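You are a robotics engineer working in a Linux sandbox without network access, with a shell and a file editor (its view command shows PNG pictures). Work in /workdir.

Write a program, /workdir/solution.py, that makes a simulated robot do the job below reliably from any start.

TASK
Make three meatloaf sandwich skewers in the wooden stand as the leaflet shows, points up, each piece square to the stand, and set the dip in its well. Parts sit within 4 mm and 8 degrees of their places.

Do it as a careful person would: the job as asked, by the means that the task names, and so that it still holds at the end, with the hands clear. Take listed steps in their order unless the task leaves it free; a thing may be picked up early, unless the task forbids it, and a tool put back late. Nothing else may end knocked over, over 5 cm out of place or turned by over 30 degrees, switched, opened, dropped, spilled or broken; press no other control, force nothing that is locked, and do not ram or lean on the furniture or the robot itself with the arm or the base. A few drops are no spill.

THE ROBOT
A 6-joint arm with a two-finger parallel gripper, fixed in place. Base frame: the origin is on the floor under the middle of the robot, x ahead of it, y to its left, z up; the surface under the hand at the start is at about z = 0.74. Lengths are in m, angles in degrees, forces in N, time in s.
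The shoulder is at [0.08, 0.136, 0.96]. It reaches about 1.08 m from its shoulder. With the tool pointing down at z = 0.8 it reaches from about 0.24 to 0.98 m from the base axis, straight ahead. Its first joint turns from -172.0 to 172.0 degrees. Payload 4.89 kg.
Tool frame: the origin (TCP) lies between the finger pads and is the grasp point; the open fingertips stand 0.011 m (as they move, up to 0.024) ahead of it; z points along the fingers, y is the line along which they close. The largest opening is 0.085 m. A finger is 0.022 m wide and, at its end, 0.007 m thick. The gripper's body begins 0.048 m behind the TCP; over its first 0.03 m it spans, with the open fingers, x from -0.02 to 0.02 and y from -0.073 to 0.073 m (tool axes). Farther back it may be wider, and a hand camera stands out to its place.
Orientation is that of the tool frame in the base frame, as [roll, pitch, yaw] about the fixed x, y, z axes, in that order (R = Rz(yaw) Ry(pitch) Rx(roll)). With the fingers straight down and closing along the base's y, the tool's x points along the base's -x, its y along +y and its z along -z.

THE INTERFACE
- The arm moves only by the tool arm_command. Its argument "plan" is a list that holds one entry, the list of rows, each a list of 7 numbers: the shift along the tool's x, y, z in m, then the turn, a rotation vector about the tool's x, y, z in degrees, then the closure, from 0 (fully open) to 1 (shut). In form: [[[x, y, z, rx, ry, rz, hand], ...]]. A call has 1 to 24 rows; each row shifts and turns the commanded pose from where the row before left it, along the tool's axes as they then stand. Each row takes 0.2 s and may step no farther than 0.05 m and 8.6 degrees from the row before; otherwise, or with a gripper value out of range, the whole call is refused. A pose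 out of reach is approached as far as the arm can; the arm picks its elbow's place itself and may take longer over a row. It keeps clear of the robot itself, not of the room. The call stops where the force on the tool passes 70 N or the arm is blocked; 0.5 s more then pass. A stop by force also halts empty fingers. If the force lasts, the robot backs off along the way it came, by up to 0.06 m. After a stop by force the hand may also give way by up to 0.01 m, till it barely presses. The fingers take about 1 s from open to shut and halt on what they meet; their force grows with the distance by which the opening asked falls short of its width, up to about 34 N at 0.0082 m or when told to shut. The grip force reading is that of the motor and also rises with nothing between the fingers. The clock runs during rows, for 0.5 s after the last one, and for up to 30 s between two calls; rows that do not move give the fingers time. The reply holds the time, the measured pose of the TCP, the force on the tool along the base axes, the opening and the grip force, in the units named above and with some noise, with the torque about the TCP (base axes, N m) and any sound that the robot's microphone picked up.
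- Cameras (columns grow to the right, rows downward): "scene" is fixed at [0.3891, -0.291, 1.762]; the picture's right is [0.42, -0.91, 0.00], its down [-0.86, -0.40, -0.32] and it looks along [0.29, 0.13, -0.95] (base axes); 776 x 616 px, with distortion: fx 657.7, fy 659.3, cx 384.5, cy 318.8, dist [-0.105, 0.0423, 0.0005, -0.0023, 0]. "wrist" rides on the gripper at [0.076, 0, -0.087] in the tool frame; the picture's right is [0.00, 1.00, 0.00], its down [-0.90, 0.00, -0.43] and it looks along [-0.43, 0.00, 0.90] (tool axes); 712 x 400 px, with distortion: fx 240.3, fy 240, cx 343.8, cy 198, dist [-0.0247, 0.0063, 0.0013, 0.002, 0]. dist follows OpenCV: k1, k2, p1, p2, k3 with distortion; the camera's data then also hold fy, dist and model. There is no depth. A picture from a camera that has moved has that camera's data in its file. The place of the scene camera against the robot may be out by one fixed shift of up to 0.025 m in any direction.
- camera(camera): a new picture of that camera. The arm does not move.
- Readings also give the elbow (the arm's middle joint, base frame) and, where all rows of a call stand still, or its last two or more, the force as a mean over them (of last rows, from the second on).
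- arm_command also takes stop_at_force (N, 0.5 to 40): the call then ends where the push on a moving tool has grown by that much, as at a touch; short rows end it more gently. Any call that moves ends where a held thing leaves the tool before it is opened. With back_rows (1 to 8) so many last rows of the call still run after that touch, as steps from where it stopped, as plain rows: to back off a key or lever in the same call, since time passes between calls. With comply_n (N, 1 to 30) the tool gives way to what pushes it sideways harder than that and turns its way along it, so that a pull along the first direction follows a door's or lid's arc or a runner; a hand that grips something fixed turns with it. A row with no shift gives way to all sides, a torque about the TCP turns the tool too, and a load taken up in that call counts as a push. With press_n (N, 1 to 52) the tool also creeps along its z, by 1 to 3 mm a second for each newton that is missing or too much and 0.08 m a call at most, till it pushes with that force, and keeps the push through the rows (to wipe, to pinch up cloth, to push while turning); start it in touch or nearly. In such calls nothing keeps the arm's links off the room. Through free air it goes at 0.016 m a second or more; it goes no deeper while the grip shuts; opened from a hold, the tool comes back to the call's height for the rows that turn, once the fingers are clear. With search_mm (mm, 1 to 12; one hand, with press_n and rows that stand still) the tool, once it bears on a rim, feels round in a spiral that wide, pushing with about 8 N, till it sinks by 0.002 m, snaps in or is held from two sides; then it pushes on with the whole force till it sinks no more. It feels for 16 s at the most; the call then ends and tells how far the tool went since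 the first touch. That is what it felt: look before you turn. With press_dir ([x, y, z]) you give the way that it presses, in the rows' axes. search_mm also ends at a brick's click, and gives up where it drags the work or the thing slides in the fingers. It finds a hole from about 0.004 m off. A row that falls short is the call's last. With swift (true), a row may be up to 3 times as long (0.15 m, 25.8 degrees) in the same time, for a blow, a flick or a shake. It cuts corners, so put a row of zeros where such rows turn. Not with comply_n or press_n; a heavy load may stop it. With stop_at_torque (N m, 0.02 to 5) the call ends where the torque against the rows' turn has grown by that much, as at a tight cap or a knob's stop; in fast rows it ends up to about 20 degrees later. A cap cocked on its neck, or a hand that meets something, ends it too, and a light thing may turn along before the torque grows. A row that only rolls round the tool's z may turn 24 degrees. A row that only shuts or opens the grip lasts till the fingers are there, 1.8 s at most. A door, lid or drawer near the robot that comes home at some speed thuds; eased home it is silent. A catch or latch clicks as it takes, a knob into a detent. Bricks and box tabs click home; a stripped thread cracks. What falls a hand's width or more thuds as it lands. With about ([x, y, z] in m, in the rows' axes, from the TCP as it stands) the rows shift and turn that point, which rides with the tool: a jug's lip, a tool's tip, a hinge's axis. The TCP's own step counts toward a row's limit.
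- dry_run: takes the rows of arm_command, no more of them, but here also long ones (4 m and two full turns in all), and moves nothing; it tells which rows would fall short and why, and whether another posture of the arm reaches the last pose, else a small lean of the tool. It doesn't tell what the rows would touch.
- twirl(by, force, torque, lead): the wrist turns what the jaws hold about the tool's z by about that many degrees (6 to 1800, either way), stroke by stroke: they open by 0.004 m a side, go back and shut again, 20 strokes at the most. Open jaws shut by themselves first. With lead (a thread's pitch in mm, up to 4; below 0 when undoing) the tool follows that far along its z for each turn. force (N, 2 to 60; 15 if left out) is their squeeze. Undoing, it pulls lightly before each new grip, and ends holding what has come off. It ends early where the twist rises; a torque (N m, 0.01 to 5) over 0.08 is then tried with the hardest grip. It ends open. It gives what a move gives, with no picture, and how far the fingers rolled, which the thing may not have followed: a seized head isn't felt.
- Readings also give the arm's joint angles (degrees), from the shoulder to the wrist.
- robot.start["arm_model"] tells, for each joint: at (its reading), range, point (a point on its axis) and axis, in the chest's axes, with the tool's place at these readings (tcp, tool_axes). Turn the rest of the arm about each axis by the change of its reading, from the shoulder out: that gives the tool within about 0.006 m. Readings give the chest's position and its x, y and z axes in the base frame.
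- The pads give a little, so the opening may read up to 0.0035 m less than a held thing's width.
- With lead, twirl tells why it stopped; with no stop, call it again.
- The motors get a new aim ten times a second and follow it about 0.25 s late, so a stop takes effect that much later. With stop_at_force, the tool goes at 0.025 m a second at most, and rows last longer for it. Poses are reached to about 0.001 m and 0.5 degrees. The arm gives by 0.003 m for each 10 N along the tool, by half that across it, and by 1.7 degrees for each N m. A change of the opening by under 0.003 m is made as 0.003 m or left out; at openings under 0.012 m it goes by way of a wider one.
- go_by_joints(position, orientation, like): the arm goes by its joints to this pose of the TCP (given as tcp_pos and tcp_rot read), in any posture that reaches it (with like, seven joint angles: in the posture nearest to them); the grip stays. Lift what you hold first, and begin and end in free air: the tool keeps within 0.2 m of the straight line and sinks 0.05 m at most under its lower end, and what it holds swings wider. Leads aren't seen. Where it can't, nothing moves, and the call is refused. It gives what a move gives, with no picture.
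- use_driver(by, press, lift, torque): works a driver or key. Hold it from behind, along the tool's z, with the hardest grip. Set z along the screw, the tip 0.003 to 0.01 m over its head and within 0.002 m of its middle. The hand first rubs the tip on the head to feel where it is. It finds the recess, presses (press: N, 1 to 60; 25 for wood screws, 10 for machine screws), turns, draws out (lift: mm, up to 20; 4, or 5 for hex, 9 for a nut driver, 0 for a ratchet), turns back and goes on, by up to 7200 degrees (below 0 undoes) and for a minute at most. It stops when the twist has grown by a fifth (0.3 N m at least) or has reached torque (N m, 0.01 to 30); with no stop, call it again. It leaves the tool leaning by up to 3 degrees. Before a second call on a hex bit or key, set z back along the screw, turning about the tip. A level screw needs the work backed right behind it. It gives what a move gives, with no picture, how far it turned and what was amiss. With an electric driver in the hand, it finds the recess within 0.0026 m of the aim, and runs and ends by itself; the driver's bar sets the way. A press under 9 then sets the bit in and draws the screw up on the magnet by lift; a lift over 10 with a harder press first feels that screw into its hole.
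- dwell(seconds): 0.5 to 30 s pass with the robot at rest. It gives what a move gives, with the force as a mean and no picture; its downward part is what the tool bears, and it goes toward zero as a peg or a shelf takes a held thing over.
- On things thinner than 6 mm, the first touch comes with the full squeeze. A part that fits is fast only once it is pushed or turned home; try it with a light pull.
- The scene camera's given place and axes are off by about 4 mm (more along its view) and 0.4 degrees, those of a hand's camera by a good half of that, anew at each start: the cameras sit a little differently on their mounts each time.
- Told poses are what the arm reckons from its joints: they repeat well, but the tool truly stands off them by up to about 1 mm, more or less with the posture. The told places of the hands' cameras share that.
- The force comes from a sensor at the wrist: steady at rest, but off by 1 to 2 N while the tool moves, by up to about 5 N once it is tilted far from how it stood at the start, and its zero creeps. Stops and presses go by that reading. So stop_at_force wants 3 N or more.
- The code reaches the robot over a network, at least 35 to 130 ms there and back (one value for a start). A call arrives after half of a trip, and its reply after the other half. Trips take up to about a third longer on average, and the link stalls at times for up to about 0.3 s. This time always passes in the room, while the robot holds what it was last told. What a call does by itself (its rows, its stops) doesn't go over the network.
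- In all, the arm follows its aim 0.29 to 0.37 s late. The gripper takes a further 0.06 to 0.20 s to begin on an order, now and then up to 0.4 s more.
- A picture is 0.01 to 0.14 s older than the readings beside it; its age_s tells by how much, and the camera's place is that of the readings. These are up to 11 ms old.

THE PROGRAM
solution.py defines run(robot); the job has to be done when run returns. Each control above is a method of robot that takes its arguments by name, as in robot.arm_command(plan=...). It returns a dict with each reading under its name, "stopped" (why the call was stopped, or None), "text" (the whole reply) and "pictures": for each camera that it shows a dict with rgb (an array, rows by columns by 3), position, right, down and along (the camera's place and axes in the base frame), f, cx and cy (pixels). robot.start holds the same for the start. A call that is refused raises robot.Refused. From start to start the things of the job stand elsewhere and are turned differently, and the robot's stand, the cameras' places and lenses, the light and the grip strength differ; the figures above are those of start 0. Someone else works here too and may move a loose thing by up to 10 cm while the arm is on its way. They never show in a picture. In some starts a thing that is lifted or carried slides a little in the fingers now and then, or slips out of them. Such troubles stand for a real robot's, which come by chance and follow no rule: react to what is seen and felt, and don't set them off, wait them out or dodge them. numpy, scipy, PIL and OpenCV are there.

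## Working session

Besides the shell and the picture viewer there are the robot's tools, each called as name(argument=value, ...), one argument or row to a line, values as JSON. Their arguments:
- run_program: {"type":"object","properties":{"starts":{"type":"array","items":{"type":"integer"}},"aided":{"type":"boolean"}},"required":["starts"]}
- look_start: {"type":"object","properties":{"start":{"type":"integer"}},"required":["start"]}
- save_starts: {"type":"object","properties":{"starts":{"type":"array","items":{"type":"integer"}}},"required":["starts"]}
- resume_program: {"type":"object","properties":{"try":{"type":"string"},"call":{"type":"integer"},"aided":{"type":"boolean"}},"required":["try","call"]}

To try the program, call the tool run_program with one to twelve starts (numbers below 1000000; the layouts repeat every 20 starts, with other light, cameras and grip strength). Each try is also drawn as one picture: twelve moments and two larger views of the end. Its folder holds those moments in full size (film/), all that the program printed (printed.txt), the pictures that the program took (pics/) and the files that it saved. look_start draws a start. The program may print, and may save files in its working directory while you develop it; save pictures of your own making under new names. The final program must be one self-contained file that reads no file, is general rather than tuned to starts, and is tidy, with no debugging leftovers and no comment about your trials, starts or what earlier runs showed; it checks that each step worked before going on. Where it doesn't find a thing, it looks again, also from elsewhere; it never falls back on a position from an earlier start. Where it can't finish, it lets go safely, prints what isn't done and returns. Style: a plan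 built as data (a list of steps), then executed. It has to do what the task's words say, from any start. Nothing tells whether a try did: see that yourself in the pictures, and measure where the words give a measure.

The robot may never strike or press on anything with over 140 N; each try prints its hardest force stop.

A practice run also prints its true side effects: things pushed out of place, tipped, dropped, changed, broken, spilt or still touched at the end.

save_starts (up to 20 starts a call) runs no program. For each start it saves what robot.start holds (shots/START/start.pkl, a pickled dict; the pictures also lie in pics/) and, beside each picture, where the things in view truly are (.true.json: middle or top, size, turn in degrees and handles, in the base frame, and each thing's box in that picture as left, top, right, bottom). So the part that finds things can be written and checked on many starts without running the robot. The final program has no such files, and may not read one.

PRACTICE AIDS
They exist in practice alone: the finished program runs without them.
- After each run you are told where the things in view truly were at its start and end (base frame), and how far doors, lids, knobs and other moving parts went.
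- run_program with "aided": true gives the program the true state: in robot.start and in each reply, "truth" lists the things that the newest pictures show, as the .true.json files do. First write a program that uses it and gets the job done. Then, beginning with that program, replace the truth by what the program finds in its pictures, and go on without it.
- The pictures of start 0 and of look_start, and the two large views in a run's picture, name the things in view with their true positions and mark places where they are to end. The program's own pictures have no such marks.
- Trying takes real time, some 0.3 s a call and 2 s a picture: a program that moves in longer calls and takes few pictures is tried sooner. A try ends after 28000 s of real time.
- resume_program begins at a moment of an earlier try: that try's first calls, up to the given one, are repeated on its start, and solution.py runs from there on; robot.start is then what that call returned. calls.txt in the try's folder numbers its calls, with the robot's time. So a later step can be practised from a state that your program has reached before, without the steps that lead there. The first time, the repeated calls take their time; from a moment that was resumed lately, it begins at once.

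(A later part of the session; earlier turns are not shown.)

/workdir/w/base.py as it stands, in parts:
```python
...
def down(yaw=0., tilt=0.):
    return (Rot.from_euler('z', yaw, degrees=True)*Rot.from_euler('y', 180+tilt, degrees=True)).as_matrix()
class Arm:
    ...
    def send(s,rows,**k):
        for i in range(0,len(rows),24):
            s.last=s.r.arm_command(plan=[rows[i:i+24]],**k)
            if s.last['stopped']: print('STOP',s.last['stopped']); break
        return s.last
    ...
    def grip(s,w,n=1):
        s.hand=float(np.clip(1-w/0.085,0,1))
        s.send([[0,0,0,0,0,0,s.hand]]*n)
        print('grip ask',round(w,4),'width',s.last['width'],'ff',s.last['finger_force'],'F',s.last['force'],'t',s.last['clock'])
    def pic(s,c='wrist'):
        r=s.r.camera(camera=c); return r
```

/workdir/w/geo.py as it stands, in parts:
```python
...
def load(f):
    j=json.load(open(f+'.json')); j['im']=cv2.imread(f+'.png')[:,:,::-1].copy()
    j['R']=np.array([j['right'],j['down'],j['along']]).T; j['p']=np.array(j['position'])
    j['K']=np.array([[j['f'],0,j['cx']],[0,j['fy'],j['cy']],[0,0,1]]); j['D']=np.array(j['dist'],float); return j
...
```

View /workdir/w/a.png

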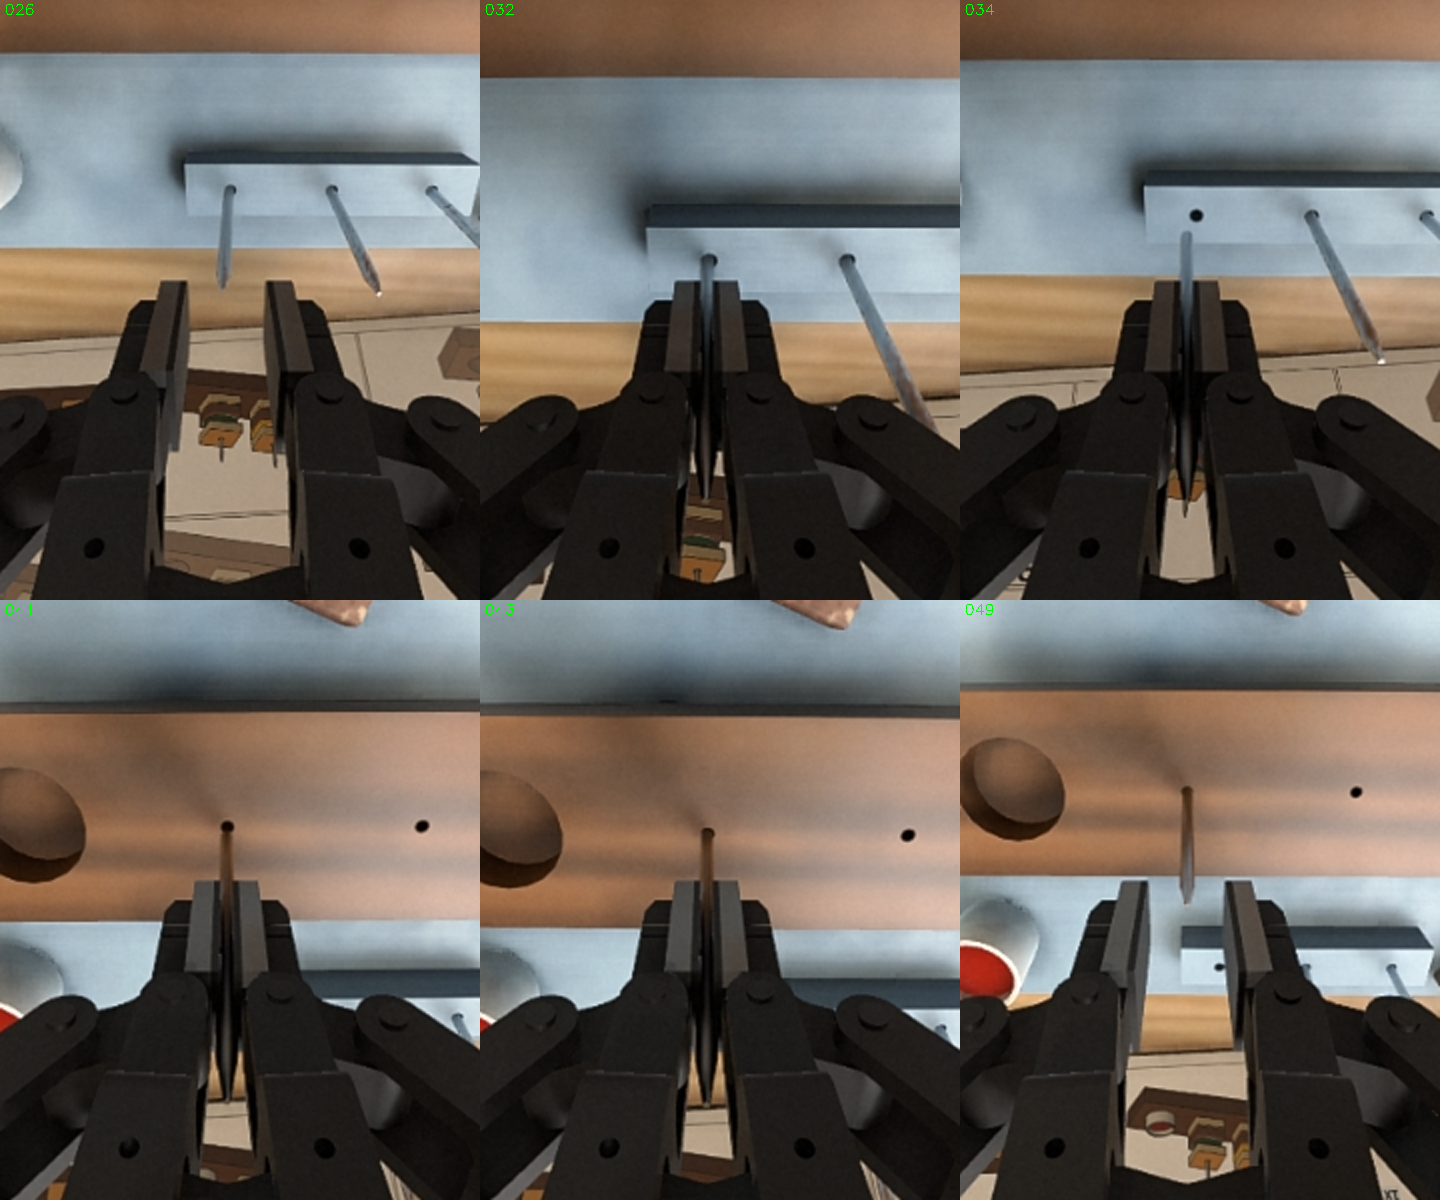

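```bash
cd /workdir; cat w/base.py > solution.py; cat >> solution.py <<'E'
def run(robot):
    a=Arm(robot)
    st={'p':a.p,'R':a.R}
    def go(p,R=None,step=.045,n=1,q=False,**k):
        R=st['R'] if R is None else R; p=np.array(p,float)
        rows=a.rows(p,R,step,p0=st['p'],R0=st['R'])+[[0,0,0,0,0,0,a.hand]]*n
        a.send(rows,**k); st['p'],st['R']=p,R
        if a.last['stopped']: st['p']=a.p
        if not q: print(np.round(p,4),'err',np.round((a.p-p)*1000,1),np.round(np.degrees(Rot.from_matrix(R.T@a.R).as_rotvec()),2),a.last['force'])
    def tr(name,near):
        T=[t for t in a.pic()['truth'] if name in t['name'] and np.hypot(*(np.array(t['centre'][:2])-near[:2]))<0.03]
        print('   ',[(t['name'][:5],t['centre'],t['yaw'],t['tilt']) for t in T]); return T
    P=np.array([.66,-.066,.92])
    go(P,down())
    for d in [(0,0,0),(0,0,0),(.0003,0,0),(.0006,0,0),(.0006,.0005,0),(0,0,0),(0,0,.01),(0,0,0),(0,0,.01),(0,0,0),(.05,0,0),(0,0,0),(-.05,0,0),(0,0,0),(0,.1,0),(0,0,0),(0,-.1,0),(0,0,0),(0,0,-.005),(0,0,-.01),(0,0,-.015)]:
        go(P+d)
    H=np.array([[.6604,-.1375],[.6605,-.0654],[.6607,.0066]])
    jobs=[((.554,-.021),-26,0,.766,0.043,0.776,0.),((.564,.123),8,1,.766,.043,.776,.002),((.648,.132),4,2,.766,.043,.776,.0035),((.564,-.106),-22,0,.768,.042,.790,0.001)]
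    for xy,yaw,k,top,w,floor,off in jobs:
        go([*xy,.90],down(yaw),q=True); a.grip(0.06,3)
        z=top-0.009+0.0215
        go([*xy,z],step=.03); a.grip(w,3); a.pic()
        go([*xy,.90],q=True); go([H[k,0]+off,H[k,1],.90],down()); tr('',H[k])
        go([H[k,0]+off,H[k,1],.812],step=.005,stop_at_force=3); tr('',H[k])
        a.grip(.052,3); tr('',H[k]); go([*H[k],.90]); tr('',H[k])
    a.pic('scene')
E
```

```text
(no output)
```

resume_program(
  try="004_start0",
  call=85,
  aided=true,
)

```text
start 0: the program ran to its end; ended at 198 s after 79 calls; force stops 0; side effects: none; picture: runs/005_start0/film.png
truly, at the start (base frame, m): dip pot middle [0.753, -0.241, 0.771], turned 58.0 degrees; toast square middle [0.554, -0.021, 0.759], turned 154.0 degrees; toast square middle [0.564, 0.123, 0.759], turned 98.0 degrees; steel skewer middle [0.76, -0.032, 0.804], turned -90.0 degrees; meatloaf square middle [0.567, -0.383, 0.76], turned 43.0 degrees; tomato slice middle [0.501, -0.298, 0.757], turned -113.0 degrees; toast square middle [0.778, 0.036, 0.759], turned -39.0 degrees; toast square middle [0.68, 0.237, 0.759], turned -94.0 degrees; steel skewer middle [0.76, -0.077, 0.804], turned -90.0 degrees; meatloaf square middle [0.564, -0.106, 0.76], turned 68.0 degrees; cheese square middle [0.778, -0.449, 0.757], turned -13.0 degrees; toast square middle [0.648, 0.132, 0.759], turned 4.0 degrees; toast square middle [0.775, 0.201, 0.759], turned -30.0 degrees; steel skewer middle [0.76, -0.122, 0.804], turned -90.0 degrees; meatloaf square middle [0.668, -0.494, 0.748], turned 48.0 degrees; cucumber slice middle [0.707, -0.318, 0.757], turned -122.0 degrees
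truly, at the end (base frame, m): dip pot middle [0.753, -0.241, 0.771], turned 58.0 degrees; toast square middle [0.661, -0.138, 0.783], turned 180.0 degrees; toast square middle [0.662, -0.065, 0.783], turned 90.0 degrees; steel skewer middle [0.659, 0.007, 0.808], turned -90.0 degrees; meatloaf square middle [0.567, -0.383, 0.76], turned 43.0 degrees; tomato slice middle [0.501, -0.298, 0.757], turned -113.0 degrees; toast square middle [0.778, 0.036, 0.759], turned -39.0 degrees; toast square middle [0.68, 0.237, 0.759], turned -94.0 degrees; steel skewer middle [0.66, -0.066, 0.808], turned -90.0 degrees; meatloaf square middle [0.661, -0.137, 0.798], turned 90.0 degrees; cheese square middle [0.778, -0.449, 0.757], turned -13.0 degrees; toast square middle [0.743, -0.007, 0.774], turned -28.0 degrees; toast square middle [0.775, 0.201, 0.759], turned -30.0 degrees; steel skewer middle [0.661, -0.137, 0.808], turned -96.0 degrees; meatloaf square middle [0.668, -0.494, 0.748], turned 48.0 degrees; cucumber slice middle [0.707, -0.318, 0.757], turned -122.0 degrees
, 0.808], -90.0, 0)]
grip ask 0.052 width 0.0525 ff 0.2 F [0.1, -0.6, 0.4] t 163.8
    [('toast', [0.662, -0.065, 0.783], 90.0, 0), ('steel', [0.66, -0.066, 0.808], -90.0, 2)]
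[ 0.6605 -0.0654  0.9   ] err [-0.3  0.6 -0.3] [ 0.2 -0.3 -0.2] [-0.2, -0.3, -0.3]
    [('toast', [0.662, -0.065, 0.783], 90.0, 0), ('steel', [0.66, -0.066, 0.808], -90.0, 2)]
grip ask 0.06 width 0.0603 ff 0.0 F [0.1, -0.6, 0.0] t 168.6
[0.648  0.132  0.7785] err [ 0.2  0.2 -0.7] [ 0.2 -0.1 -0.4] [0.1, -0.6, 0.2]
grip ask 0.043 width 0.0447 ff 3.8 F [0.6, -0.8, 0.8] t 172.2
[0.6642 0.0066 0.9   ] err [-0.5  0.3 -0.7] [ 0.2 -0.3  0. ] [0.4, -0.6, 0.0]
    [('steel', [0.661, 0.007, 0.808], -90.0, 0), ('toast', [0.665, 0.007, 0.88], 0.0, 0)]
STOP stopped in row 5: the force on the tool changed by as much as was asked; the commanded pose now lies on the row's line, as far along as the tool got
[0.6642 0.0066 0.812 ] err [-0.7  0.4 74.6] [ 0.2 -0.3  0. ] [0.2, -0.8, 0.1]
    [('steel', [0.661, 0.007, 0.808], -90.0, 0), ('toast', [0.665, 0.007, 0.871], 0.0, 2)]
grip ask 0.052 width 0.0525 ff 0.1 F [0.2, -0.7, -0.1] t 178.4
    [('steel', [0.659, 0.007, 0.808], -90.0, 2)]
[0.6607 0.0066 0.9   ] err [0.1 0.4 0.2] [ 0.2 -0.3  0. ] [0.3, -1.0, -0.1]
    [('steel', [0.659, 0.007, 0.808], -90.0, 2)]
grip ask 0.06 width 0.0603 ff 0.0 F [0.7, 0.0, 0.2] t 183.3
[ 0.564  -0.106   0.7805] err [ 1.1 -0.5 -0.6] [-0.1 -0.3 -0.1] [0.6, -0.6, 0.4]
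grip ask 0.042 width 0.0435 ff 6.2 F [0.6, -0.5, 0.3] t 187.3
[ 0.6614 -0.1375  0.9   ] err [ 0.3 -0.2  0.1] [-0.  -0.3 -0.2] [0.1, -0.2, -0.3]
    [('toast', [0.661, -0.138, 0.783], 180.0, 0), ('meatl', [0.66, -0.138, 0.88], 90.0, 0), ('steel', [0.661, -0.137, 0.808], -96.0, 0)]
STOP stopped in row 19: the force on the tool changed by as much as was asked; the commanded pose now lies on the row's line, as far along as the tool got
[ 0.6614 -0.1375  0.812 ] err [ 0.8 -0.1  5.4] [-0.  -0.2 -0.2] [0.4, -0.7, 0.0]
    [('toast', [0.661, -0.138, 0.783], 180.0, 0), ('meatl', [0.661, -0.137, 0.798], 90.0, 0), ('steel', [0.661, -0.137, 0.808], -96.0, 0)]
grip ask 0.052 width 0.0525 ff 0.0 F [0.4, -0.8, 0.3] t 196.3
    [('toast', [0.661, -0.138, 0.783], 180.0, 0), ('meatl', [0.661, -0.137, 0.798], 90.0, 0), ('steel', [0.661, -0.137, 0.808], -96.0, 0)]
[ 0.6604 -0.1375  0.9   ] err [-0.4 -0.4  0.5] [-0.  -0.3 -0.2] [0.7, -0.6, -0.1]
    [('toast', [0.661, -0.138, 0.783], 180.0, 0), ('meatl', [0.661, -0.137, 0.798], 90.0, 0), ('steel', [0.661, -0.137, 0.808], -96.0, 0)]
```

```bash
cd /workdir; cut -c1-170 runs/005_start0/printed.txt | head -48
```

```text
[ 0.66  -0.066  0.92 ] err [ 0.3 -0.1  0.4] [-0.2 -0.1 -0.2] [0.3, -0.1, 0.4]
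[ 0.66  -0.066  0.92 ] err [0.3 0.  0.4] [-0.2 -0.1 -0.2] [0.4, 0.1, 0.5]
[ 0.66  -0.066  0.92 ] err [0.3 0.  0.4] [-0.2 -0.1 -0.2] [0.1, 0.1, 0.3]
[ 0.6603 -0.066   0.92  ] err [0.  0.  0.4] [-0.2 -0.1 -0.2] [0.1, 0.2, 0.2]
[ 0.6606 -0.066   0.92  ] err [-0.3  0.   0.4] [-0.2 -0.1 -0.2] [0.1, -0.2, 0.4]
[ 0.6606 -0.0655  0.92  ] err [ 0.6 -0.1  0.5] [-0.2  0.  -0.2] [0.2, -0.3, 0.6]
[ 0.66  -0.066  0.92 ] err [0.3 0.2 0.5] [-0.2 -0.1 -0.2] [0.4, -0.1, 0.6]
[ 0.66  -0.066  0.93 ] err [-0.1  0.1 -0.1] [-0.2  0.  -0.2] [0.6, -0.7, -0.1]
[ 0.66  -0.066  0.92 ] err [0.2 0.1 0.7] [-0.2 -0.1 -0.2] [0.4, -0.2, 0.4]
[ 0.66  -0.066  0.93 ] err [ 0.1  0.2 -0.4] [-0.2  0.  -0.2] [0.1, -0.5, -0.4]
[ 0.66  -0.066  0.92 ] err [0.2 0.1 0.7] [-0.2 -0.1 -0.2] [-0.1, -0.4, 0.2]
[ 0.71  -0.066  0.92 ] err [ 0.2 -0.3 -0.4] [-0.2  0.  -0.2] [-0.3, -0.1, -0.2]
[ 0.66  -0.066  0.92 ] err [-0.1 -0.3 -0.2] [-0.2 -0.1 -0.2] [1.0, -0.1, -0.1]
[ 0.61  -0.066  0.92 ] err [-0.2 -0.1  0.1] [-0.2 -0.1 -0.2] [1.0, -0.3, 0.4]
[ 0.66  -0.066  0.92 ] err [0.2 0.1 0.1] [-0.2  0.  -0.2] [0.3, -0.3, -0.1]
[0.66  0.034 0.92 ] err [-0.2  0.1 -0.1] [-0.1  0.  -0.2] [0.2, -0.4, 0.0]
[ 0.66  -0.066  0.92 ] err [-0.3 -0.3  0.3] [-0.2 -0.1 -0.2] [0.4, 0.1, -0.1]
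[ 0.66  -0.166  0.92 ] err [ 0.1 -0.3  0.1] [-0.2  0.  -0.2] [0.0, 0.3, -0.2]
[ 0.66  -0.066  0.92 ] err [0.  0.4 0.3] [-0.1 -0.1 -0.2] [0.1, -0.7, 0.0]
[ 0.66  -0.066  0.915] err [0.1 0.2 0. ] [-0.2  0.  -0.2] [0.1, -0.2, 0.3]
[ 0.66  -0.066  0.91 ] err [ 0.2  0.  -0.4] [-0.2  0.  -0.2] [0.4, -0.7, 0.2]
[ 0.66  -0.066  0.905] err [0.  0.2 0.1] [-0.2  0.  -0.2] [0.4, -0.6, 0.3]
grip ask 0.06 width 0.0603 ff 0.0 F [0.4, -0.5, 0.1] t 131.5
[ 0.554  -0.021   0.7785] err [ 0.  -0.2 -0.3] [ 0.1  0.  -0. ] [0.2, -0.5, 0.0]
grip ask 0.043 width 0.0447 ff 4.0 F [0.3, -0.2, 1.1] t 135.3
[ 0.6604 -0.1375  0.9   ] err [-0.5 -0.4 -0.1] [ 0.1 -0.2  0. ] [0.0, -0.2, -0.1]
    [('toast', [0.66, -0.138, 0.881], 180.0, 0), ('steel', [0.661, -0.137, 0.808], -95.0, 0)]
STOP stopped in row 19: the force on the tool changed by as much as was asked; the commanded pose now lies on the row's line, as far along as the tool got
[ 0.6604 -0.1375  0.812 ] err [ 0.5 -0.4  0.8] [ 0.1 -0.2  0. ] [0.3, -0.4, 0.9]
    [('toast', [0.661, -0.138, 0.793], 180.0, 0), ('steel', [0.661, -0.137, 0.808], -95.0, 0)]
grip ask 0.052 width 0.0525 ff 0.1 F [0.2, -0.3, 0.6] t 144.8
    [('toast', [0.661, -0.138, 0.783], 180.0, 0), ('steel', [0.661, -0.137, 0.808], -95.0, 0)]
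[ 0.6604 -0.1375  0.9   ] err [-0.9  0.1 -0.2] [ 0.1 -0.2  0. ] [0.5, -0.6, 0.0]
    [('toast', [0.661, -0.138, 0.783], 180.0, 0), ('steel', [0.661, -0.137, 0.808], -96.0, 0)]
grip ask 0.06 width 0.0603 ff 0.1 F [0.6, -1.0, 0.0] t 150.3
[0.564  0.123  0.7785] err [ 0.1  0.4 -0.7] [ 0.1 -0.3  0.2] [0.2, -0.3, 0.4]
grip ask 0.043 width 0.0447 ff 3.9 F [0.5, -0.2, 1.0] t 153.9
[ 0.6625 -0.0654  0.9   ] err [-0.9  0.  -0.4] [ 0.2 -0.3 -0.2] [0.4, -0.1, -0.2]
    [('toast', [0.662, -0.065, 0.88], 90.0, 0), ('steel', [0.661, -0.065, 0.808], -90.0, 0)]
STOP stopped in row 19: the force on the tool changed by as much as was asked; the commanded pose now lies on the row's line, as far along as the tool got
[ 0.6625 -0.0654  0.812 ] err [-0.1  0.2  1. ] [ 0.2 -0.3 -0.2] [-0.1, -0.7, 0.9]
    [('toast', [0.663, -0.065, 0.794], 90.0, 0), ('steel', [0.661, -0.065, 0.808], -90.0, 0)]
grip ask 0.052 width 0.0525 ff 0.2 F [0.1, -0.6, 0.4] t 163.8
    [('toast', [0.662, -0.065, 0.783], 90.0, 0), ('steel', [0.66, -0.066, 0.808], -90.0, 2)]
[ 0.6605 -0.0654  0.9   ] err [-0.3  0.6 -0.3] [ 0.2 -0.3 -0.2] [-0.2, -0.3, -0.3]
    [('toast', [0.662, -0.065, 0.783], 90.0, 0), ('steel', [0.66, -0.066, 0.808], -90.0, 2)]
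grip ask 0.06 width 0.0603 ff 0.0 F [0.1, -0.6, 0.0] t 168.6
[0.648  0.132  0.7785] err [ 0.2  0.2 -0.7] [ 0.2 -0.1 -0.4] [0.1, -0.6, 0.2]
```

```bash
cd /workdir; cat w/base.py > solution.py; cat >> solution.py <<'E'
import json
def run(robot):
    a=Arm(robot)
    st={'p':a.p,'R':a.R}
    log=[]
    def go(p,R=None,step=.048,n=1):
        R=st['R'] if R is None else R; p=np.array(p,float)
        a.send(a.rows(p,R,step,p0=st['p'],R0=st['R'])+[[0,0,0,0,0,0,a.hand]]*n); st['p'],st['R']=p,R
    def pic(label,extra=None):
        r=a.pic(); log.append(dict(label=label,extra=extra,truth=r['truth'],tcp=a.last['tcp_pos'],rot=a.last['tcp_rot'])); return r['truth']
    go([a.p[0],a.p[1],1.12]); go([.54,-.12,1.12],down()); T=pic('lookout')
    T={tuple(t['centre']):t for t in T+robot.start['truth']}.values()
    sk=sorted(t['centre'] for t in T if 'skewer' in t['name']); sk=sorted(sk,key=lambda c:c[1]); m=np.array(sk[1])
    S=np.array([m[0]-.1,m[1]+.012])
    for dy in(.22,-.06,-.34):
        go([S[0]-.04,S[1]+dy,1.06]); pic('survey')
    for p,R in [([0,0,.9],down()),([0.01,0,.84],down()),([0,0,.9],down(0,-25)),([.04,0,.89],down(0,25)),([.01,.06,.9],down(45)),([.01,-.06,.9],down(-45))]:
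        go([S[0]+p[0],S[1]+p[1],p[2]],R); pic('calib')
    for dy in(-.08,0,.08):
        go([m[0]-.01,m[1]+dy,.89],down()); pic('rack')
    for t in sorted([t for t in T if 'skewer' not in t['name']],key=lambda t:t['centre'][1]):
        for dy in(-.09,.09):
            go([t['centre'][0]+.0,t['centre'][1]+dy,.905],down()); pic('piece',t)
    json.dump(log,open('log.json','w'))
E
```

```text
(no output)
```

run_program(
  starts=[20,21,22,23,24,25,26,27,28,29],
  aided=true,
)

```text
start 20: the program ran to its end; ended at 83 s after 79 calls; force stops 0; side effects: none; picture: runs/006_start20/film.png
truly, at the start (base frame, m): dip pot middle [0.753, -0.241, 0.771], turned 58.0 degrees; toast square middle [0.554, -0.021, 0.759], turned 154.0 degrees; toast square middle [0.564, 0.123, 0.759], turned 98.0 degrees; steel skewer middle [0.76, -0.032, 0.804], turned -90.0 degrees; meatloaf square middle [0.567, -0.383, 0.76], turned 43.0 degrees; tomato slice middle [0.501, -0.298, 0.757], turned -113.0 degrees; toast square middle [0.778, 0.036, 0.759], turned -39.0 degrees; toast square middle [0.68, 0.237, 0.759], turned -94.0 degrees; steel skewer middle [0.76, -0.077, 0.804], turned -90.0 degrees; meatloaf square middle [0.564, -0.106, 0.76], turned 68.0 degrees; cheese square middle [0.778, -0.449, 0.757], turned -13.0 degrees; toast square middle [0.648, 0.132, 0.759], turned 4.0 degrees; toast square middle [0.775, 0.201, 0.759], turned -30.0 degrees; steel skewer middle [0.76, -0.122, 0.804], turned -90.0 degrees; meatloaf square middle [0.668, -0.494, 0.748], turned 48.0 degrees; cucumber slice middle [0.707, -0.318, 0.757], turned -122.0 degrees
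truly, at the end (base frame, m): dip pot middle [0.753, -0.241, 0.771], turned 58.0 degrees; toast square middle [0.554, -0.021, 0.759], turned 154.0 degrees; toast square middle [0.564, 0.123, 0.759], turned 98.0 degrees; steel skewer middle [0.76, -0.032, 0.804], turned -90.0 degrees; meatloaf square middle [0.567, -0.383, 0.76], turned 43.0 degrees; tomato slice middle [0.501, -0.298, 0.757], turned -113.0 degrees; toast square middle [0.778, 0.036, 0.759], turned -39.0 degrees; toast square middle [0.68, 0.237, 0.759], turned -94.0 degrees; steel skewer middle [0.76, -0.077, 0.804], turned -90.0 degrees; meatloaf square middle [0.564, -0.106, 0.76], turned 68.0 degrees; cheese square middle [0.778, -0.449, 0.757], turned -13.0 degrees; toast square middle [0.648, 0.132, 0.759], turned 4.0 degrees; toast square middle [0.775, 0.201, 0.759], turned -30.0 degrees; steel skewer middle [0.76, -0.122, 0.804], turned -90.0 degrees; meatloaf square middle [0.668, -0.494, 0.748], turned 48.0 degrees; cucumber slice middle [0.707, -0.318, 0.757], turned -122.0 degrees

start 21: the program ran to its end; ended at 82 s after 79 calls; force stops 0; side effects: none; picture: runs/006_start21/film.png
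truly, at the start (base frame, m): dip pot middle [0.527, -0.193, 0.771], turned 61.0 degrees; toast square middle [0.761, 0.02, 0.759], turned 96.0 degrees; toast square middle [0.552, 0.237, 0.759], turned 91.0 degrees; steel skewer middle [0.76, -0.031, 0.804], turned -90.0 degrees; meatloaf square middle [0.496, -0.352, 0.76], turned 91.0 degrees; tomato slice middle [0.683, -0.413, 0.757], turned 7.0 degrees; toast square middle [0.549, 0.036, 0.759], turned -150.0 degrees; toast square middle [0.639, 0.256, 0.756], turned 152.0 degrees; steel skewer middle [0.76, -0.076, 0.804], turned -90.0 degrees; meatloaf square middle [0.79, -0.487, 0.748], turned -8.0 degrees; cheese square middle [0.598, -0.503, 0.745], turned -85.0 degrees; toast square middle [0.807, 0.159, 0.757], turned 132.0 degrees; toast square middle [0.728, 0.221, 0.759], turned 155.0 degrees; steel skewer middle [0.76, -0.121, 0.804], turned -90.0 degrees; meatloaf square middle [0.784, -0.378, 0.76], turned 145.0 degrees; cucumber slice middle [0.51, -0.459, 0.755], turned -114.0 degrees
truly, at the end (base frame, m): dip pot middle [0.527, -0.193, 0.771], turned 61.0 degrees; toast square middle [0.761, 0.02, 0.759], turned 96.0 degrees; toast square middle [0.552, 0.237, 0.759], turned 91.0 degrees; steel skewer middle [0.76, -0.031, 0.804], turned -90.0 degrees; meatloaf square middle [0.496, -0.352, 0.76], turned 91.0 degrees; tomato slice middle [0.683, -0.413, 0.757], turned 7.0 degrees; toast square middle [0.549, 0.036, 0.759], turned -150.0 degrees; toast square middle [0.639, 0.256, 0.756], turned 152.0 degrees; steel skewer middle [0.76, -0.076, 0.804], turned -90.0 degrees; meatloaf square middle [0.79, -0.487, 0.748], turned -8.0 degrees; cheese square middle [0.598, -0.503, 0.745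], turned -85.0 degrees; toast square middle [0.807, 0.159, 0.757], turned 132.0 degrees; toast square middle [0.728, 0.221, 0.759], turned 155.0 degrees; steel skewer middle [0.76, -0.121, 0.804], turned -90.0 degrees; meatloaf square middle [0.784, -0.378, 0.76], turned 145.0 degrees; cucumber slice middle [0.51, -0.459, 0.755], turned -114.0 degrees

start 22: the program ran to its end; ended at 82 s after 79 calls; force stops 0; side effects: none; picture: runs/006_start22/film.png
truly, at the start (base frame, m): dip pot middle [0.546, -0.591, 0.759], turned 45.0 degrees; toast square middle [0.557, 0.005, 0.759], turned 98.0 degrees; toast square middle [0.503, -0.121, 0.759], turned -21.0 degrees; steel skewer middle [0.71, -0.131, 0.804], turned -90.0 degrees; meatloaf square middle [0.515, -0.319, 0.76], turned 112.0 degrees; tomato slice middle [0.641, -0.655, 0.745], turned -159.0 degrees; toast square middle [0.67, 0.026, 0.759], turned 107.0 degrees; toast square middle [0.582, 0.071, 0.759], turned 100.0 degrees; steel skewer middle [0.71, -0.176, 0.804], turned -90.0 degrees; meatloaf square middle [0.588, -0.448, 0.76], turned 26.0 degrees; cheese square middle [0.744, -0.513, 0.757], turned -84.0 degrees; toast square middle [0.492, 0.087, 0.759], turned 6.0 degrees; toast square middle [0.636, 0.148, 0.758], turned -112.0 degrees; steel skewer middle [0.71, -0.221, 0.804], turned -90.0 degrees; meatloaf square middle [0.446, -0.515, 0.76], turned -56.0 degrees; cucumber slice middle [0.534, -0.522, 0.757], turned -175.0 degrees
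truly, at the end (base frame, m): dip pot middle [0.546, -0.591, 0.759], turned 45.0 degrees; toast square middle [0.557, 0.005, 0.759], turned 98.0 degrees; toast square middle [0.503, -0.121, 0.759], turned -21.0 degrees; steel skewer middle [0.71, -0.131, 0.804], turned -90.0 degrees; meatloaf square middle [0.515, -0.319, 0.76], turned 112.0 degrees; tomato slice middle [0.641, -0.655, 0.745], turned -159.0 degrees; toast square middle [0.67, 0.026, 0.759], turned 107.0 degrees; toast square middle [0.582, 0.071, 0.759], turned 100.0 degrees; steel skewer middle [0.71, -0.176, 0.804], turned -90.0 degrees; meatloaf square middle [0.588, -0.448, 0.76], turned 26.0 degrees; cheese square middle [0.744, -0.513, 0.757], turned -84.0 degrees; toast square middle [0.492, 0.087, 0.759], turned 6.0 degrees; toast square middle [0.636, 0.148, 0.758], turned -112.0 degrees; steel skewer middle [0.71, -0.221, 0.804], turned -90.0 degrees; meatloaf square middle [0.446, -0.515, 0.76], turned -56.0 degrees; cucumber slice middle [0.534, -0.522, 0.757], turned -175.0 degrees

start 23: the program ran to its end; ended at 77 s after 79 calls; force stops 0; side effects: none; picture: runs/006_start23/film.png
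truly, at the start (base frame, m): dip pot middle [0.462, -0.287, 0.771], turned -169.0 degrees; toast square middle [0.511, -0.01, 0.759], turned 78.0 degrees; toast square middle [0.501, 0.199, 0.758], turned 33.0 degrees; steel skewer middle [0.71, -0.082, 0.804], turned -90.0 degrees; meatloaf square middle [0.454, -0.376, 0.76], turned 43.0 degrees; tomato slice middle [0.527, -0.406, 0.757], turned -75.0 degrees; toast square middle [0.695, -0.005, 0.759], turned 165.0 degrees; toast square middle [0.597, 0.114, 0.759], turned -127.0 degrees; steel skewer middle [0.71, -0.127, 0.804], turned -90.0 degrees; meatloaf square middle [0.722, -0.498, 0.76], turned -44.0 degrees; cheese square middle [0.499, -0.52, 0.753], turned -141.0 degrees; toast square middle [0.715, 0.194, 0.759], turned 164.0 degrees; toast square middle [0.76, 0.103, 0.756], turned -83.0 degrees; steel skewer middle [0.71, -0.172, 0.804], turned -90.0 degrees; meatloaf square middle [0.498, -0.183, 0.76], turned 27.0 degrees; cucumber slice middle [0.59, -0.565, 0.745], turned -140.0 degrees
truly, at the end (base frame, m): dip pot middle [0.462, -0.287, 0.771], turned -169.0 degrees; toast square middle [0.511, -0.01, 0.759], turned 78.0 degrees; toast square middle [0.501, 0.199, 0.758], turned 33.0 degrees; steel skewer middle [0.71, -0.082, 0.804], turned -90.0 degrees; meatloaf square middle [0.454, -0.376, 0.76], turned 43.0 degrees; tomato slice middle [0.527, -0.406, 0.757], turned -75.0 degrees; toast square middle [0.695, -0.005, 0.759], turned 165.0 degrees; toast square middle [0.597, 0.114, 0.759], turned -127.0 degrees; steel skewer middle [0.71, -0.127, 0.804], turned -90.0 degrees; meatloaf square middle [0.722, -0.498, 0.76], turned -44.0 degrees; cheese square middle [0.499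, -0.52, 0.753], turned -141.0 degrees; toast square middle [0.715, 0.194, 0.759], turned 164.0 degrees; toast square middle [0.76, 0.103, 0.756], turned -83.0 degrees; steel skewer middle [0.71, -0.172, 0.804], turned -90.0 degrees; meatloaf square middle [0.498, -0.183, 0.76], turned 27.0 degrees; cucumber slice middle [0.59, -0.565, 0.745], turned -140.0 degrees

start 24: the program ran to its end; ended at 76 s after 79 calls; force stops 0; side effects: none; picture: runs/006_start24/film.png
truly, at the start (base frame, m): dip pot middle [0.465, -0.169, 0.771], turned -136.0 degrees; toast square middle [0.467, 0.184, 0.759], turned 10.0 degrees; toast square middle [0.436, 0.265, 0.759], turned 63.0 degrees; steel skewer middle [0.66, 0.019, 0.804], turned -90.0 degrees; meatloaf square middle [0.426, -0.094, 0.76], turned 67.0 degrees; tomato slice middle [0.576, -0.413, 0.754], turned 71.0 degrees; toast square middle [0.598, 0.138, 0.759], turned 68.0 degrees; toast square middle [0.55, 0.288, 0.759], turned -167.0 degrees; steel skewer middle [0.66, -0.026, 0.804], turned -90.0 degrees; meatloaf square middle [0.449, -0.392, 0.76], turned 178.0 degrees; cheese square middle [0.675, -0.398, 0.757], turned -41.0 degrees; toast square middle [0.458, 0.083, 0.759], turned -36.0 degrees; toast square middle [0.673, 0.176, 0.759], turned 57.0 degrees; steel skewer middle [0.66, -0.071, 0.804], turned -90.0 degrees; meatloaf square middle [0.678, -0.216, 0.76], turned 90.0 degrees; cucumber slice middle [0.474, -0.26, 0.757], turned -135.0 degrees
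truly, at the end (base frame, m): dip pot middle [0.465, -0.169, 0.771], turned -136.0 degrees; toast square middle [0.467, 0.184, 0.759], turned 10.0 degrees; toast square middle [0.436, 0.265, 0.759], turned 63.0 degrees; steel skewer middle [0.66, 0.019, 0.804], turned -90.0 degrees; meatloaf square middle [0.426, -0.094, 0.76], turned 67.0 degrees; tomato slice middle [0.576, -0.413, 0.754], turned 71.0 degrees; toast square middle [0.598, 0.138, 0.759], turned 68.0 degrees; toast square middle [0.55, 0.288, 0.759], turned -167.0 degrees; steel skewer middle [0.66, -0.026, 0.804], turned -90.0 degrees; meatloaf square middle [0.449, -0.392, 0.76], turned 178.0 degrees; cheese square middle [0.675, -0.398, 0.757], turned -41.0 degrees; toast square middle [0.458, 0.083, 0.759], turned -36.0 degrees; toast square middle [0.673, 0.176, 0.759], turned 57.0 degrees; steel skewer middle [0.66, -0.071, 0.804], turned -90.0 degrees; meatloaf square middle [0.678, -0.216, 0.76], turned 90.0 degrees; cucumber slice middle [0.474, -0.26, 0.757], turned -135.0 degrees

start 25: the program ran to its end; ended at 76 s after 79 calls; force stops 0; side effects: none; picture: runs/006_start25/film.png
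truly, at the start (base frame, m): dip pot middle [0.476, -0.105, 0.771], turned 97.0 degrees; toast square middle [0.508, 0.305, 0.756], turned -18.0 degrees; toast square middle [0.576, 0.288, 0.759], turned 178.0 degrees; steel skewer middle [0.71, 0.018, 0.804], turned -90.0 degrees; meatloaf square middle [0.461, -0.213, 0.76], turned 110.0 degrees; tomato slice middle [0.482, -0.29, 0.757], turned 118.0 degrees; toast square middle [0.602, 0.208, 0.759], turned -97.0 degrees; toast square middle [0.715, 0.07, 0.759], turned 20.0 degrees; steel skewer middle [0.71, -0.027, 0.804], turned -90.0 degrees; meatloaf square middle [0.588, -0.285, 0.76], turned -170.0 degrees; cheese square middle [0.486, -0.395, 0.757], turned -137.0 degrees; toast square middle [0.702, 0.167, 0.759], turned -162.0 degrees; toast square middle [0.652, 0.284, 0.759], turned 159.0 degrees; steel skewer middle [0.71, -0.072, 0.804], turned -90.0 degrees; meatloaf square middle [0.704, -0.227, 0.76], turned -72.0 degrees; cucumber slice middle [0.489, -0.477, 0.745], turned -130.0 degrees
truly, at the end (base frame, m): dip pot middle [0.476, -0.105, 0.771], turned 97.0 degrees; toast square middle [0.508, 0.305, 0.756], turned -18.0 degrees; toast square middle [0.576, 0.288, 0.759], turned 178.0 degrees; steel skewer middle [0.71, 0.018, 0.804], turned -90.0 degrees; meatloaf square middle [0.461, -0.213, 0.76], turned 110.0 degrees; tomato slice middle [0.482, -0.29, 0.757], turned 118.0 degrees; toast square middle [0.602, 0.208, 0.759], turned -97.0 degrees; toast square middle [0.715, 0.07, 0.759], turned 20.0 degrees; steel skewer middle [0.71, -0.027, 0.804], turned -90.0 degrees; meatloaf square middle [0.588, -0.285, 0.76], turned -170.0 degrees; cheese square middle [0.486, -0.395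, 0.757], turned -137.0 degrees; toast square middle [0.702, 0.167, 0.759], turned -162.0 degrees; toast square middle [0.652, 0.284, 0.759], turned 159.0 degrees; steel skewer middle [0.71, -0.072, 0.804], turned -90.0 degrees; meatloaf square middle [0.704, -0.227, 0.76], turned -72.0 degrees; cucumber slice middle [0.489, -0.477, 0.745], turned -130.0 degrees

start 26: the program ran to its end; ended at 83 s after 79 calls; force stops 0; side effects: none; picture: runs/006_start26/film.png
truly, at the start (base frame, m): dip pot middle [0.556, -0.277, 0.771], turned -56.0 degrees; toast square middle [0.548, -0.037, 0.759], turned 7.0 degrees; toast square middle [0.557, 0.095, 0.759], turned -88.0 degrees; steel skewer middle [0.76, -0.132, 0.804], turned -90.0 degrees; meatloaf square middle [0.796, -0.583, 0.754], turned -139.0 degrees; tomato slice middle [0.709, -0.44, 0.757], turned -31.0 degrees; toast square middle [0.812, 0.077, 0.756], turned 125.0 degrees; toast square middle [0.765, -0.071, 0.759], turned -174.0 degrees; steel skewer middle [0.76, -0.177, 0.804], turned -90.0 degrees; meatloaf square middle [0.609, -0.603, 0.748], turned 146.0 degrees; cheese square middle [0.699, -0.607, 0.745], turned -14.0 degrees; toast square middle [0.74, 0.152, 0.757], turned 98.0 degrees; toast square middle [0.655, 0.083, 0.759], turned -80.0 degrees; steel skewer middle [0.76, -0.222, 0.804], turned -90.0 degrees; meatloaf square middle [0.764, -0.339, 0.76], turned -127.0 degrees; cucumber slice middle [0.537, -0.527, 0.757], turned 170.0 degrees
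truly, at the end (base frame, m): dip pot middle [0.556, -0.277, 0.771], turned -56.0 degrees; toast square middle [0.548, -0.037, 0.759], turned 7.0 degrees; toast square middle [0.557, 0.095, 0.759], turned -88.0 degrees; steel skewer middle [0.76, -0.132, 0.804], turned -90.0 degrees; meatloaf square middle [0.796, -0.583, 0.754], turned -139.0 degrees; tomato slice middle [0.709, -0.44, 0.757], turned -31.0 degrees; toast square middle [0.812, 0.077, 0.756], turned 125.0 degrees; toast square middle [0.765, -0.071, 0.759], turned -174.0 degrees; steel skewer middle [0.76, -0.177, 0.804], turned -90.0 degrees; meatloaf square middle [0.609, -0.603, 0.748], turned 146.0 degrees; cheese square middle [0.699, -0.607, 0.745], turned -14.0 degrees; toast square middle [0.74, 0.152, 0.757], turned 98.0 degrees; toast square middle [0.655, 0.083, 0.759], turned -80.0 degrees; steel skewer middle [0.76, -0.222, 0.804], turned -90.0 degrees; meatloaf square middle [0.764, -0.339, 0.76], turned -127.0 degrees; cucumber slice middle [0.537, -0.527, 0.757], turned 170.0 degrees

start 27: the program ran to its end; ended at 87 s after 79 calls; force stops 0; side effects: none; picture: runs/006_start27/film.png
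truly, at the start (base frame, m): dip pot middle [0.595, -0.354, 0.771], turned -91.0 degrees; toast square middle [0.601, 0.069, 0.759], turned 66.0 degrees; toast square middle [0.618, 0.256, 0.759], turned 75.0 degrees; steel skewer middle [0.81, 0.018, 0.804], turned -90.0 degrees; meatloaf square middle [0.826, -0.156, 0.76], turned 48.0 degrees; tomato slice middle [0.618, -0.165, 0.757], turned 91.0 degrees; toast square middle [0.633, 0.143, 0.759], turned -16.0 degrees; toast square middle [0.841, 0.286, 0.759], turned 69.0 degrees; steel skewer middle [0.81, -0.027, 0.804], turned -90.0 degrees; meatloaf square middle [0.586, -0.099, 0.76], turned -15.0 degrees; cheese square middle [0.674, -0.267, 0.757], turned -19.0 degrees; toast square middle [0.761, 0.203, 0.759], turned -164.0 degrees; toast square middle [0.821, 0.098, 0.759], turned -165.0 degrees; steel skewer middle [0.81, -0.072, 0.804], turned -90.0 degrees; meatloaf square middle [0.823, -0.314, 0.76], turned -15.0 degrees; cucumber slice middle [0.725, -0.455, 0.745], turned 94.0 degrees
truly, at the end (base frame, m): dip pot middle [0.595, -0.354, 0.771], turned -91.0 degrees; toast square middle [0.601, 0.069, 0.759], turned 66.0 degrees; steel skewer middle [0.81, 0.018, 0.804], turned -90.0 degrees; meatloaf square middle [0.826, -0.156, 0.76], turned 48.0 degrees; tomato slice middle [0.618, -0.165, 0.757], turned 91.0 degrees; toast square middle [0.633, 0.143, 0.759], turned -16.0 degrees; toast square middle [0.841, 0.286, 0.759], turned 69.0 degrees; steel skewer middle [0.81, -0.027, 0.804], turned -90.0 degrees; meatloaf square middle [0.586, -0.099, 0.76], turned -15.0 degrees; cheese square middle [0.674, -0.267, 0.757], turned -19.0 degrees; toast square middle [0.761, 0.203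, 0.759], turned -164.0 degrees; toast square middle [0.821, 0.098, 0.759], turned -165.0 degrees; steel skewer middle [0.81, -0.072, 0.804], turned -90.0 degrees; meatloaf square middle [0.823, -0.314, 0.76], turned -15.0 degrees; cucumber slice middle [0.725, -0.455, 0.745], turned 94.0 degrees; red napkin middle [0.906, 0.435, 0.761], its own corners [[0.865, 0.455, 0.741], [0.891, 0.335, 0.743], [0.881, 0.495, 0.77], [0.916, 0.523, 0.74]], 20% lying open

start 28: the program ran to its end; ended at 80 s after 79 calls; force stops 0; side effects: none; picture: runs/006_start28/film.png
truly, at the start (base frame, m): dip pot middle [0.522, -0.228, 0.771], turned -84.0 degrees; toast square middle [0.764, 0.112, 0.755], turned -25.0 degrees; toast square middle [0.507, 0.095, 0.759], turned -88.0 degrees; steel skewer middle [0.71, -0.132, 0.804], turned -90.0 degrees; meatloaf square middle [0.593, -0.434, 0.76], turned -17.0 degrees; tomato slice middle [0.708, -0.428, 0.757], turned -146.0 degrees; toast square middle [0.505, -0.037, 0.759], turned 94.0 degrees; toast square middle [0.6, 0.062, 0.759], turned 26.0 degrees; steel skewer middle [0.71, -0.177, 0.804], turned -90.0 degrees; meatloaf square middle [0.474, -0.296, 0.76], turned 64.0 degrees; cheese square middle [0.701, -0.652, 0.745], turned 153.0 degrees; toast square middle [0.652, -0.012, 0.759], turned 177.0 degrees; toast square middle [0.689, -0.086, 0.759], turned 87.0 degrees; steel skewer middle [0.71, -0.222, 0.804], turned -90.0 degrees; meatloaf square middle [0.532, -0.573, 0.755], turned -30.0 degrees; cucumber slice middle [0.704, -0.51, 0.757], turned -92.0 degrees
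truly, at the end (base frame, m): dip pot middle [0.522, -0.228, 0.771], turned -84.0 degrees; toast square middle [0.764, 0.112, 0.755], turned -25.0 degrees; toast square middle [0.507, 0.095, 0.759], turned -88.0 degrees; steel skewer middle [0.71, -0.132, 0.804], turned -90.0 degrees; meatloaf square middle [0.593, -0.434, 0.76], turned -17.0 degrees; tomato slice middle [0.708, -0.428, 0.757], turned -146.0 degrees; toast square middle [0.505, -0.037, 0.759], turned 94.0 degrees; toast square middle [0.6, 0.062, 0.759], turned 26.0 degrees; steel skewer middle [0.71, -0.177, 0.804], turned -90.0 degrees; meatloaf square middle [0.474, -0.296, 0.76], turned 64.0 degrees; cheese square middle [0.701, -0.652, 0.745], turned 153.0 degrees; toast square middle [0.652, -0.012, 0.759], turned 177.0 degrees; toast square middle [0.689, -0.086, 0.759], turned 87.0 degrees; steel skewer middle [0.71, -0.222, 0.804], turned -90.0 degrees; meatloaf square middle [0.532, -0.573, 0.755], turned -30.0 degrees; cucumber slice middle [0.704, -0.51, 0.757], turned -92.0 degrees

start 29: the program ran to its end; ended at 80 s after 79 calls; force stops 0; side effects: none; picture: runs/006_start29/film.png
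truly, at the start (base frame, m): dip pot middle [0.56, -0.111, 0.771], turned -20.0 degrees; toast square middle [0.548, 0.05, 0.759], turned -161.0 degrees; toast square middle [0.767, 0.082, 0.759], turned -166.0 degrees; steel skewer middle [0.76, -0.032, 0.804], turned -90.0 degrees; meatloaf square middle [0.577, -0.323, 0.76], turned 25.0 degrees; tomato slice middle [0.575, -0.533, 0.745], turned -11.0 degrees; toast square middle [0.645, 0.113, 0.759], turned -94.0 degrees; toast square middle [0.57, -0.023, 0.759], turned 161.0 degrees; steel skewer middle [0.76, -0.077, 0.804], turned -90.0 degrees; meatloaf square middle [0.755, -0.195, 0.76], turned 66.0 degrees; cheese square middle [0.756, -0.52, 0.745], turned -140.0 degrees; toast square middle [0.661, 0.199, 0.759], turned -178.0 degrees; toast square middle [0.795, 0.176, 0.759], turned -50.0 degrees; steel skewer middle [0.76, -0.122, 0.804], turned -90.0 degrees; meatloaf square middle [0.671, -0.298, 0.76], turned 72.0 degrees; cucumber slice middle [0.501, -0.406, 0.757], turned 1.0 degrees
truly, at the end (base frame, m): dip pot middle [0.56, -0.111, 0.771], turned -20.0 degrees; toast square middle [0.548, 0.05, 0.759], turned -161.0 degrees; toast square middle [0.767, 0.082, 0.759], turned -166.0 degrees; steel skewer middle [0.76, -0.032, 0.804], turned -90.0 degrees; meatloaf square middle [0.577, -0.323, 0.76], turned 25.0 degrees; tomato slice middle [0.575, -0.533, 0.745], turned -11.0 degrees; toast square middle [0.645, 0.113, 0.759], turned -94.0 degrees; toast square middle [0.57, -0.023, 0.759], turned 161.0 degrees; steel skewer middle [0.76, -0.077, 0.804], turned -90.0 degrees; meatloaf square middle [0.755, -0.195, 0.76], turned 66.0 degrees; cheese square middle [0.756, -0.52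, 0.745], turned -140.0 degrees; toast square middle [0.661, 0.199, 0.759], turned -178.0 degrees; toast square middle [0.795, 0.176, 0.759], turned -50.0 degrees; steel skewer middle [0.76, -0.122, 0.804], turned -90.0 degrees; meatloaf square middle [0.671, -0.298, 0.76], turned 72.0 degrees; cucumber slice middle [0.501, -0.406, 0.757], turned 1.0 degrees
```

```bash
cd /workdir; ls runs/006_start20; cat > w/data.py <<'E'
import json,glob,cv2,numpy as np,os
def shots(run):
    log=json.load(open(run+'/log.json'))
    fs=sorted(glob.glob(run+'/pics/*_wrist.png'))[1:]
    assert len(fs)==len(log),(len(fs),len(log))
    for l,f in zip(log,fs): l['file']=f
    return log
def picture(f):
    j=json.load(open(f[:-4]+'.json')); j['rgb']=cv2.imread(f)[:,:,::-1].copy()
    for k in('position','right','down','along','dist'): j[k]=np.array(j[k],float)
    return j
def runs(): return sorted([r for r in glob.glob('runs/00[67]_start*') if os.path.exists(r+'/log.json')],key=lambda r:int(r.split('start')[1]))
E
python3 - <<'E'
import sys; sys.path.insert(0,'w')
from data import *
ims=[]
for r in runs():
    L=shots(r); ims.append(cv2.imread(L[2]['file'])[:300,60:650])
cv2.imwrite('w/a.png',np.vstack([np.hstack(ims[i:i+2]) for i in range(0,10,2)]))
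E
```

```text
calls.txt
film
film.png
log.json
pics
printed.txt
solution.py
```

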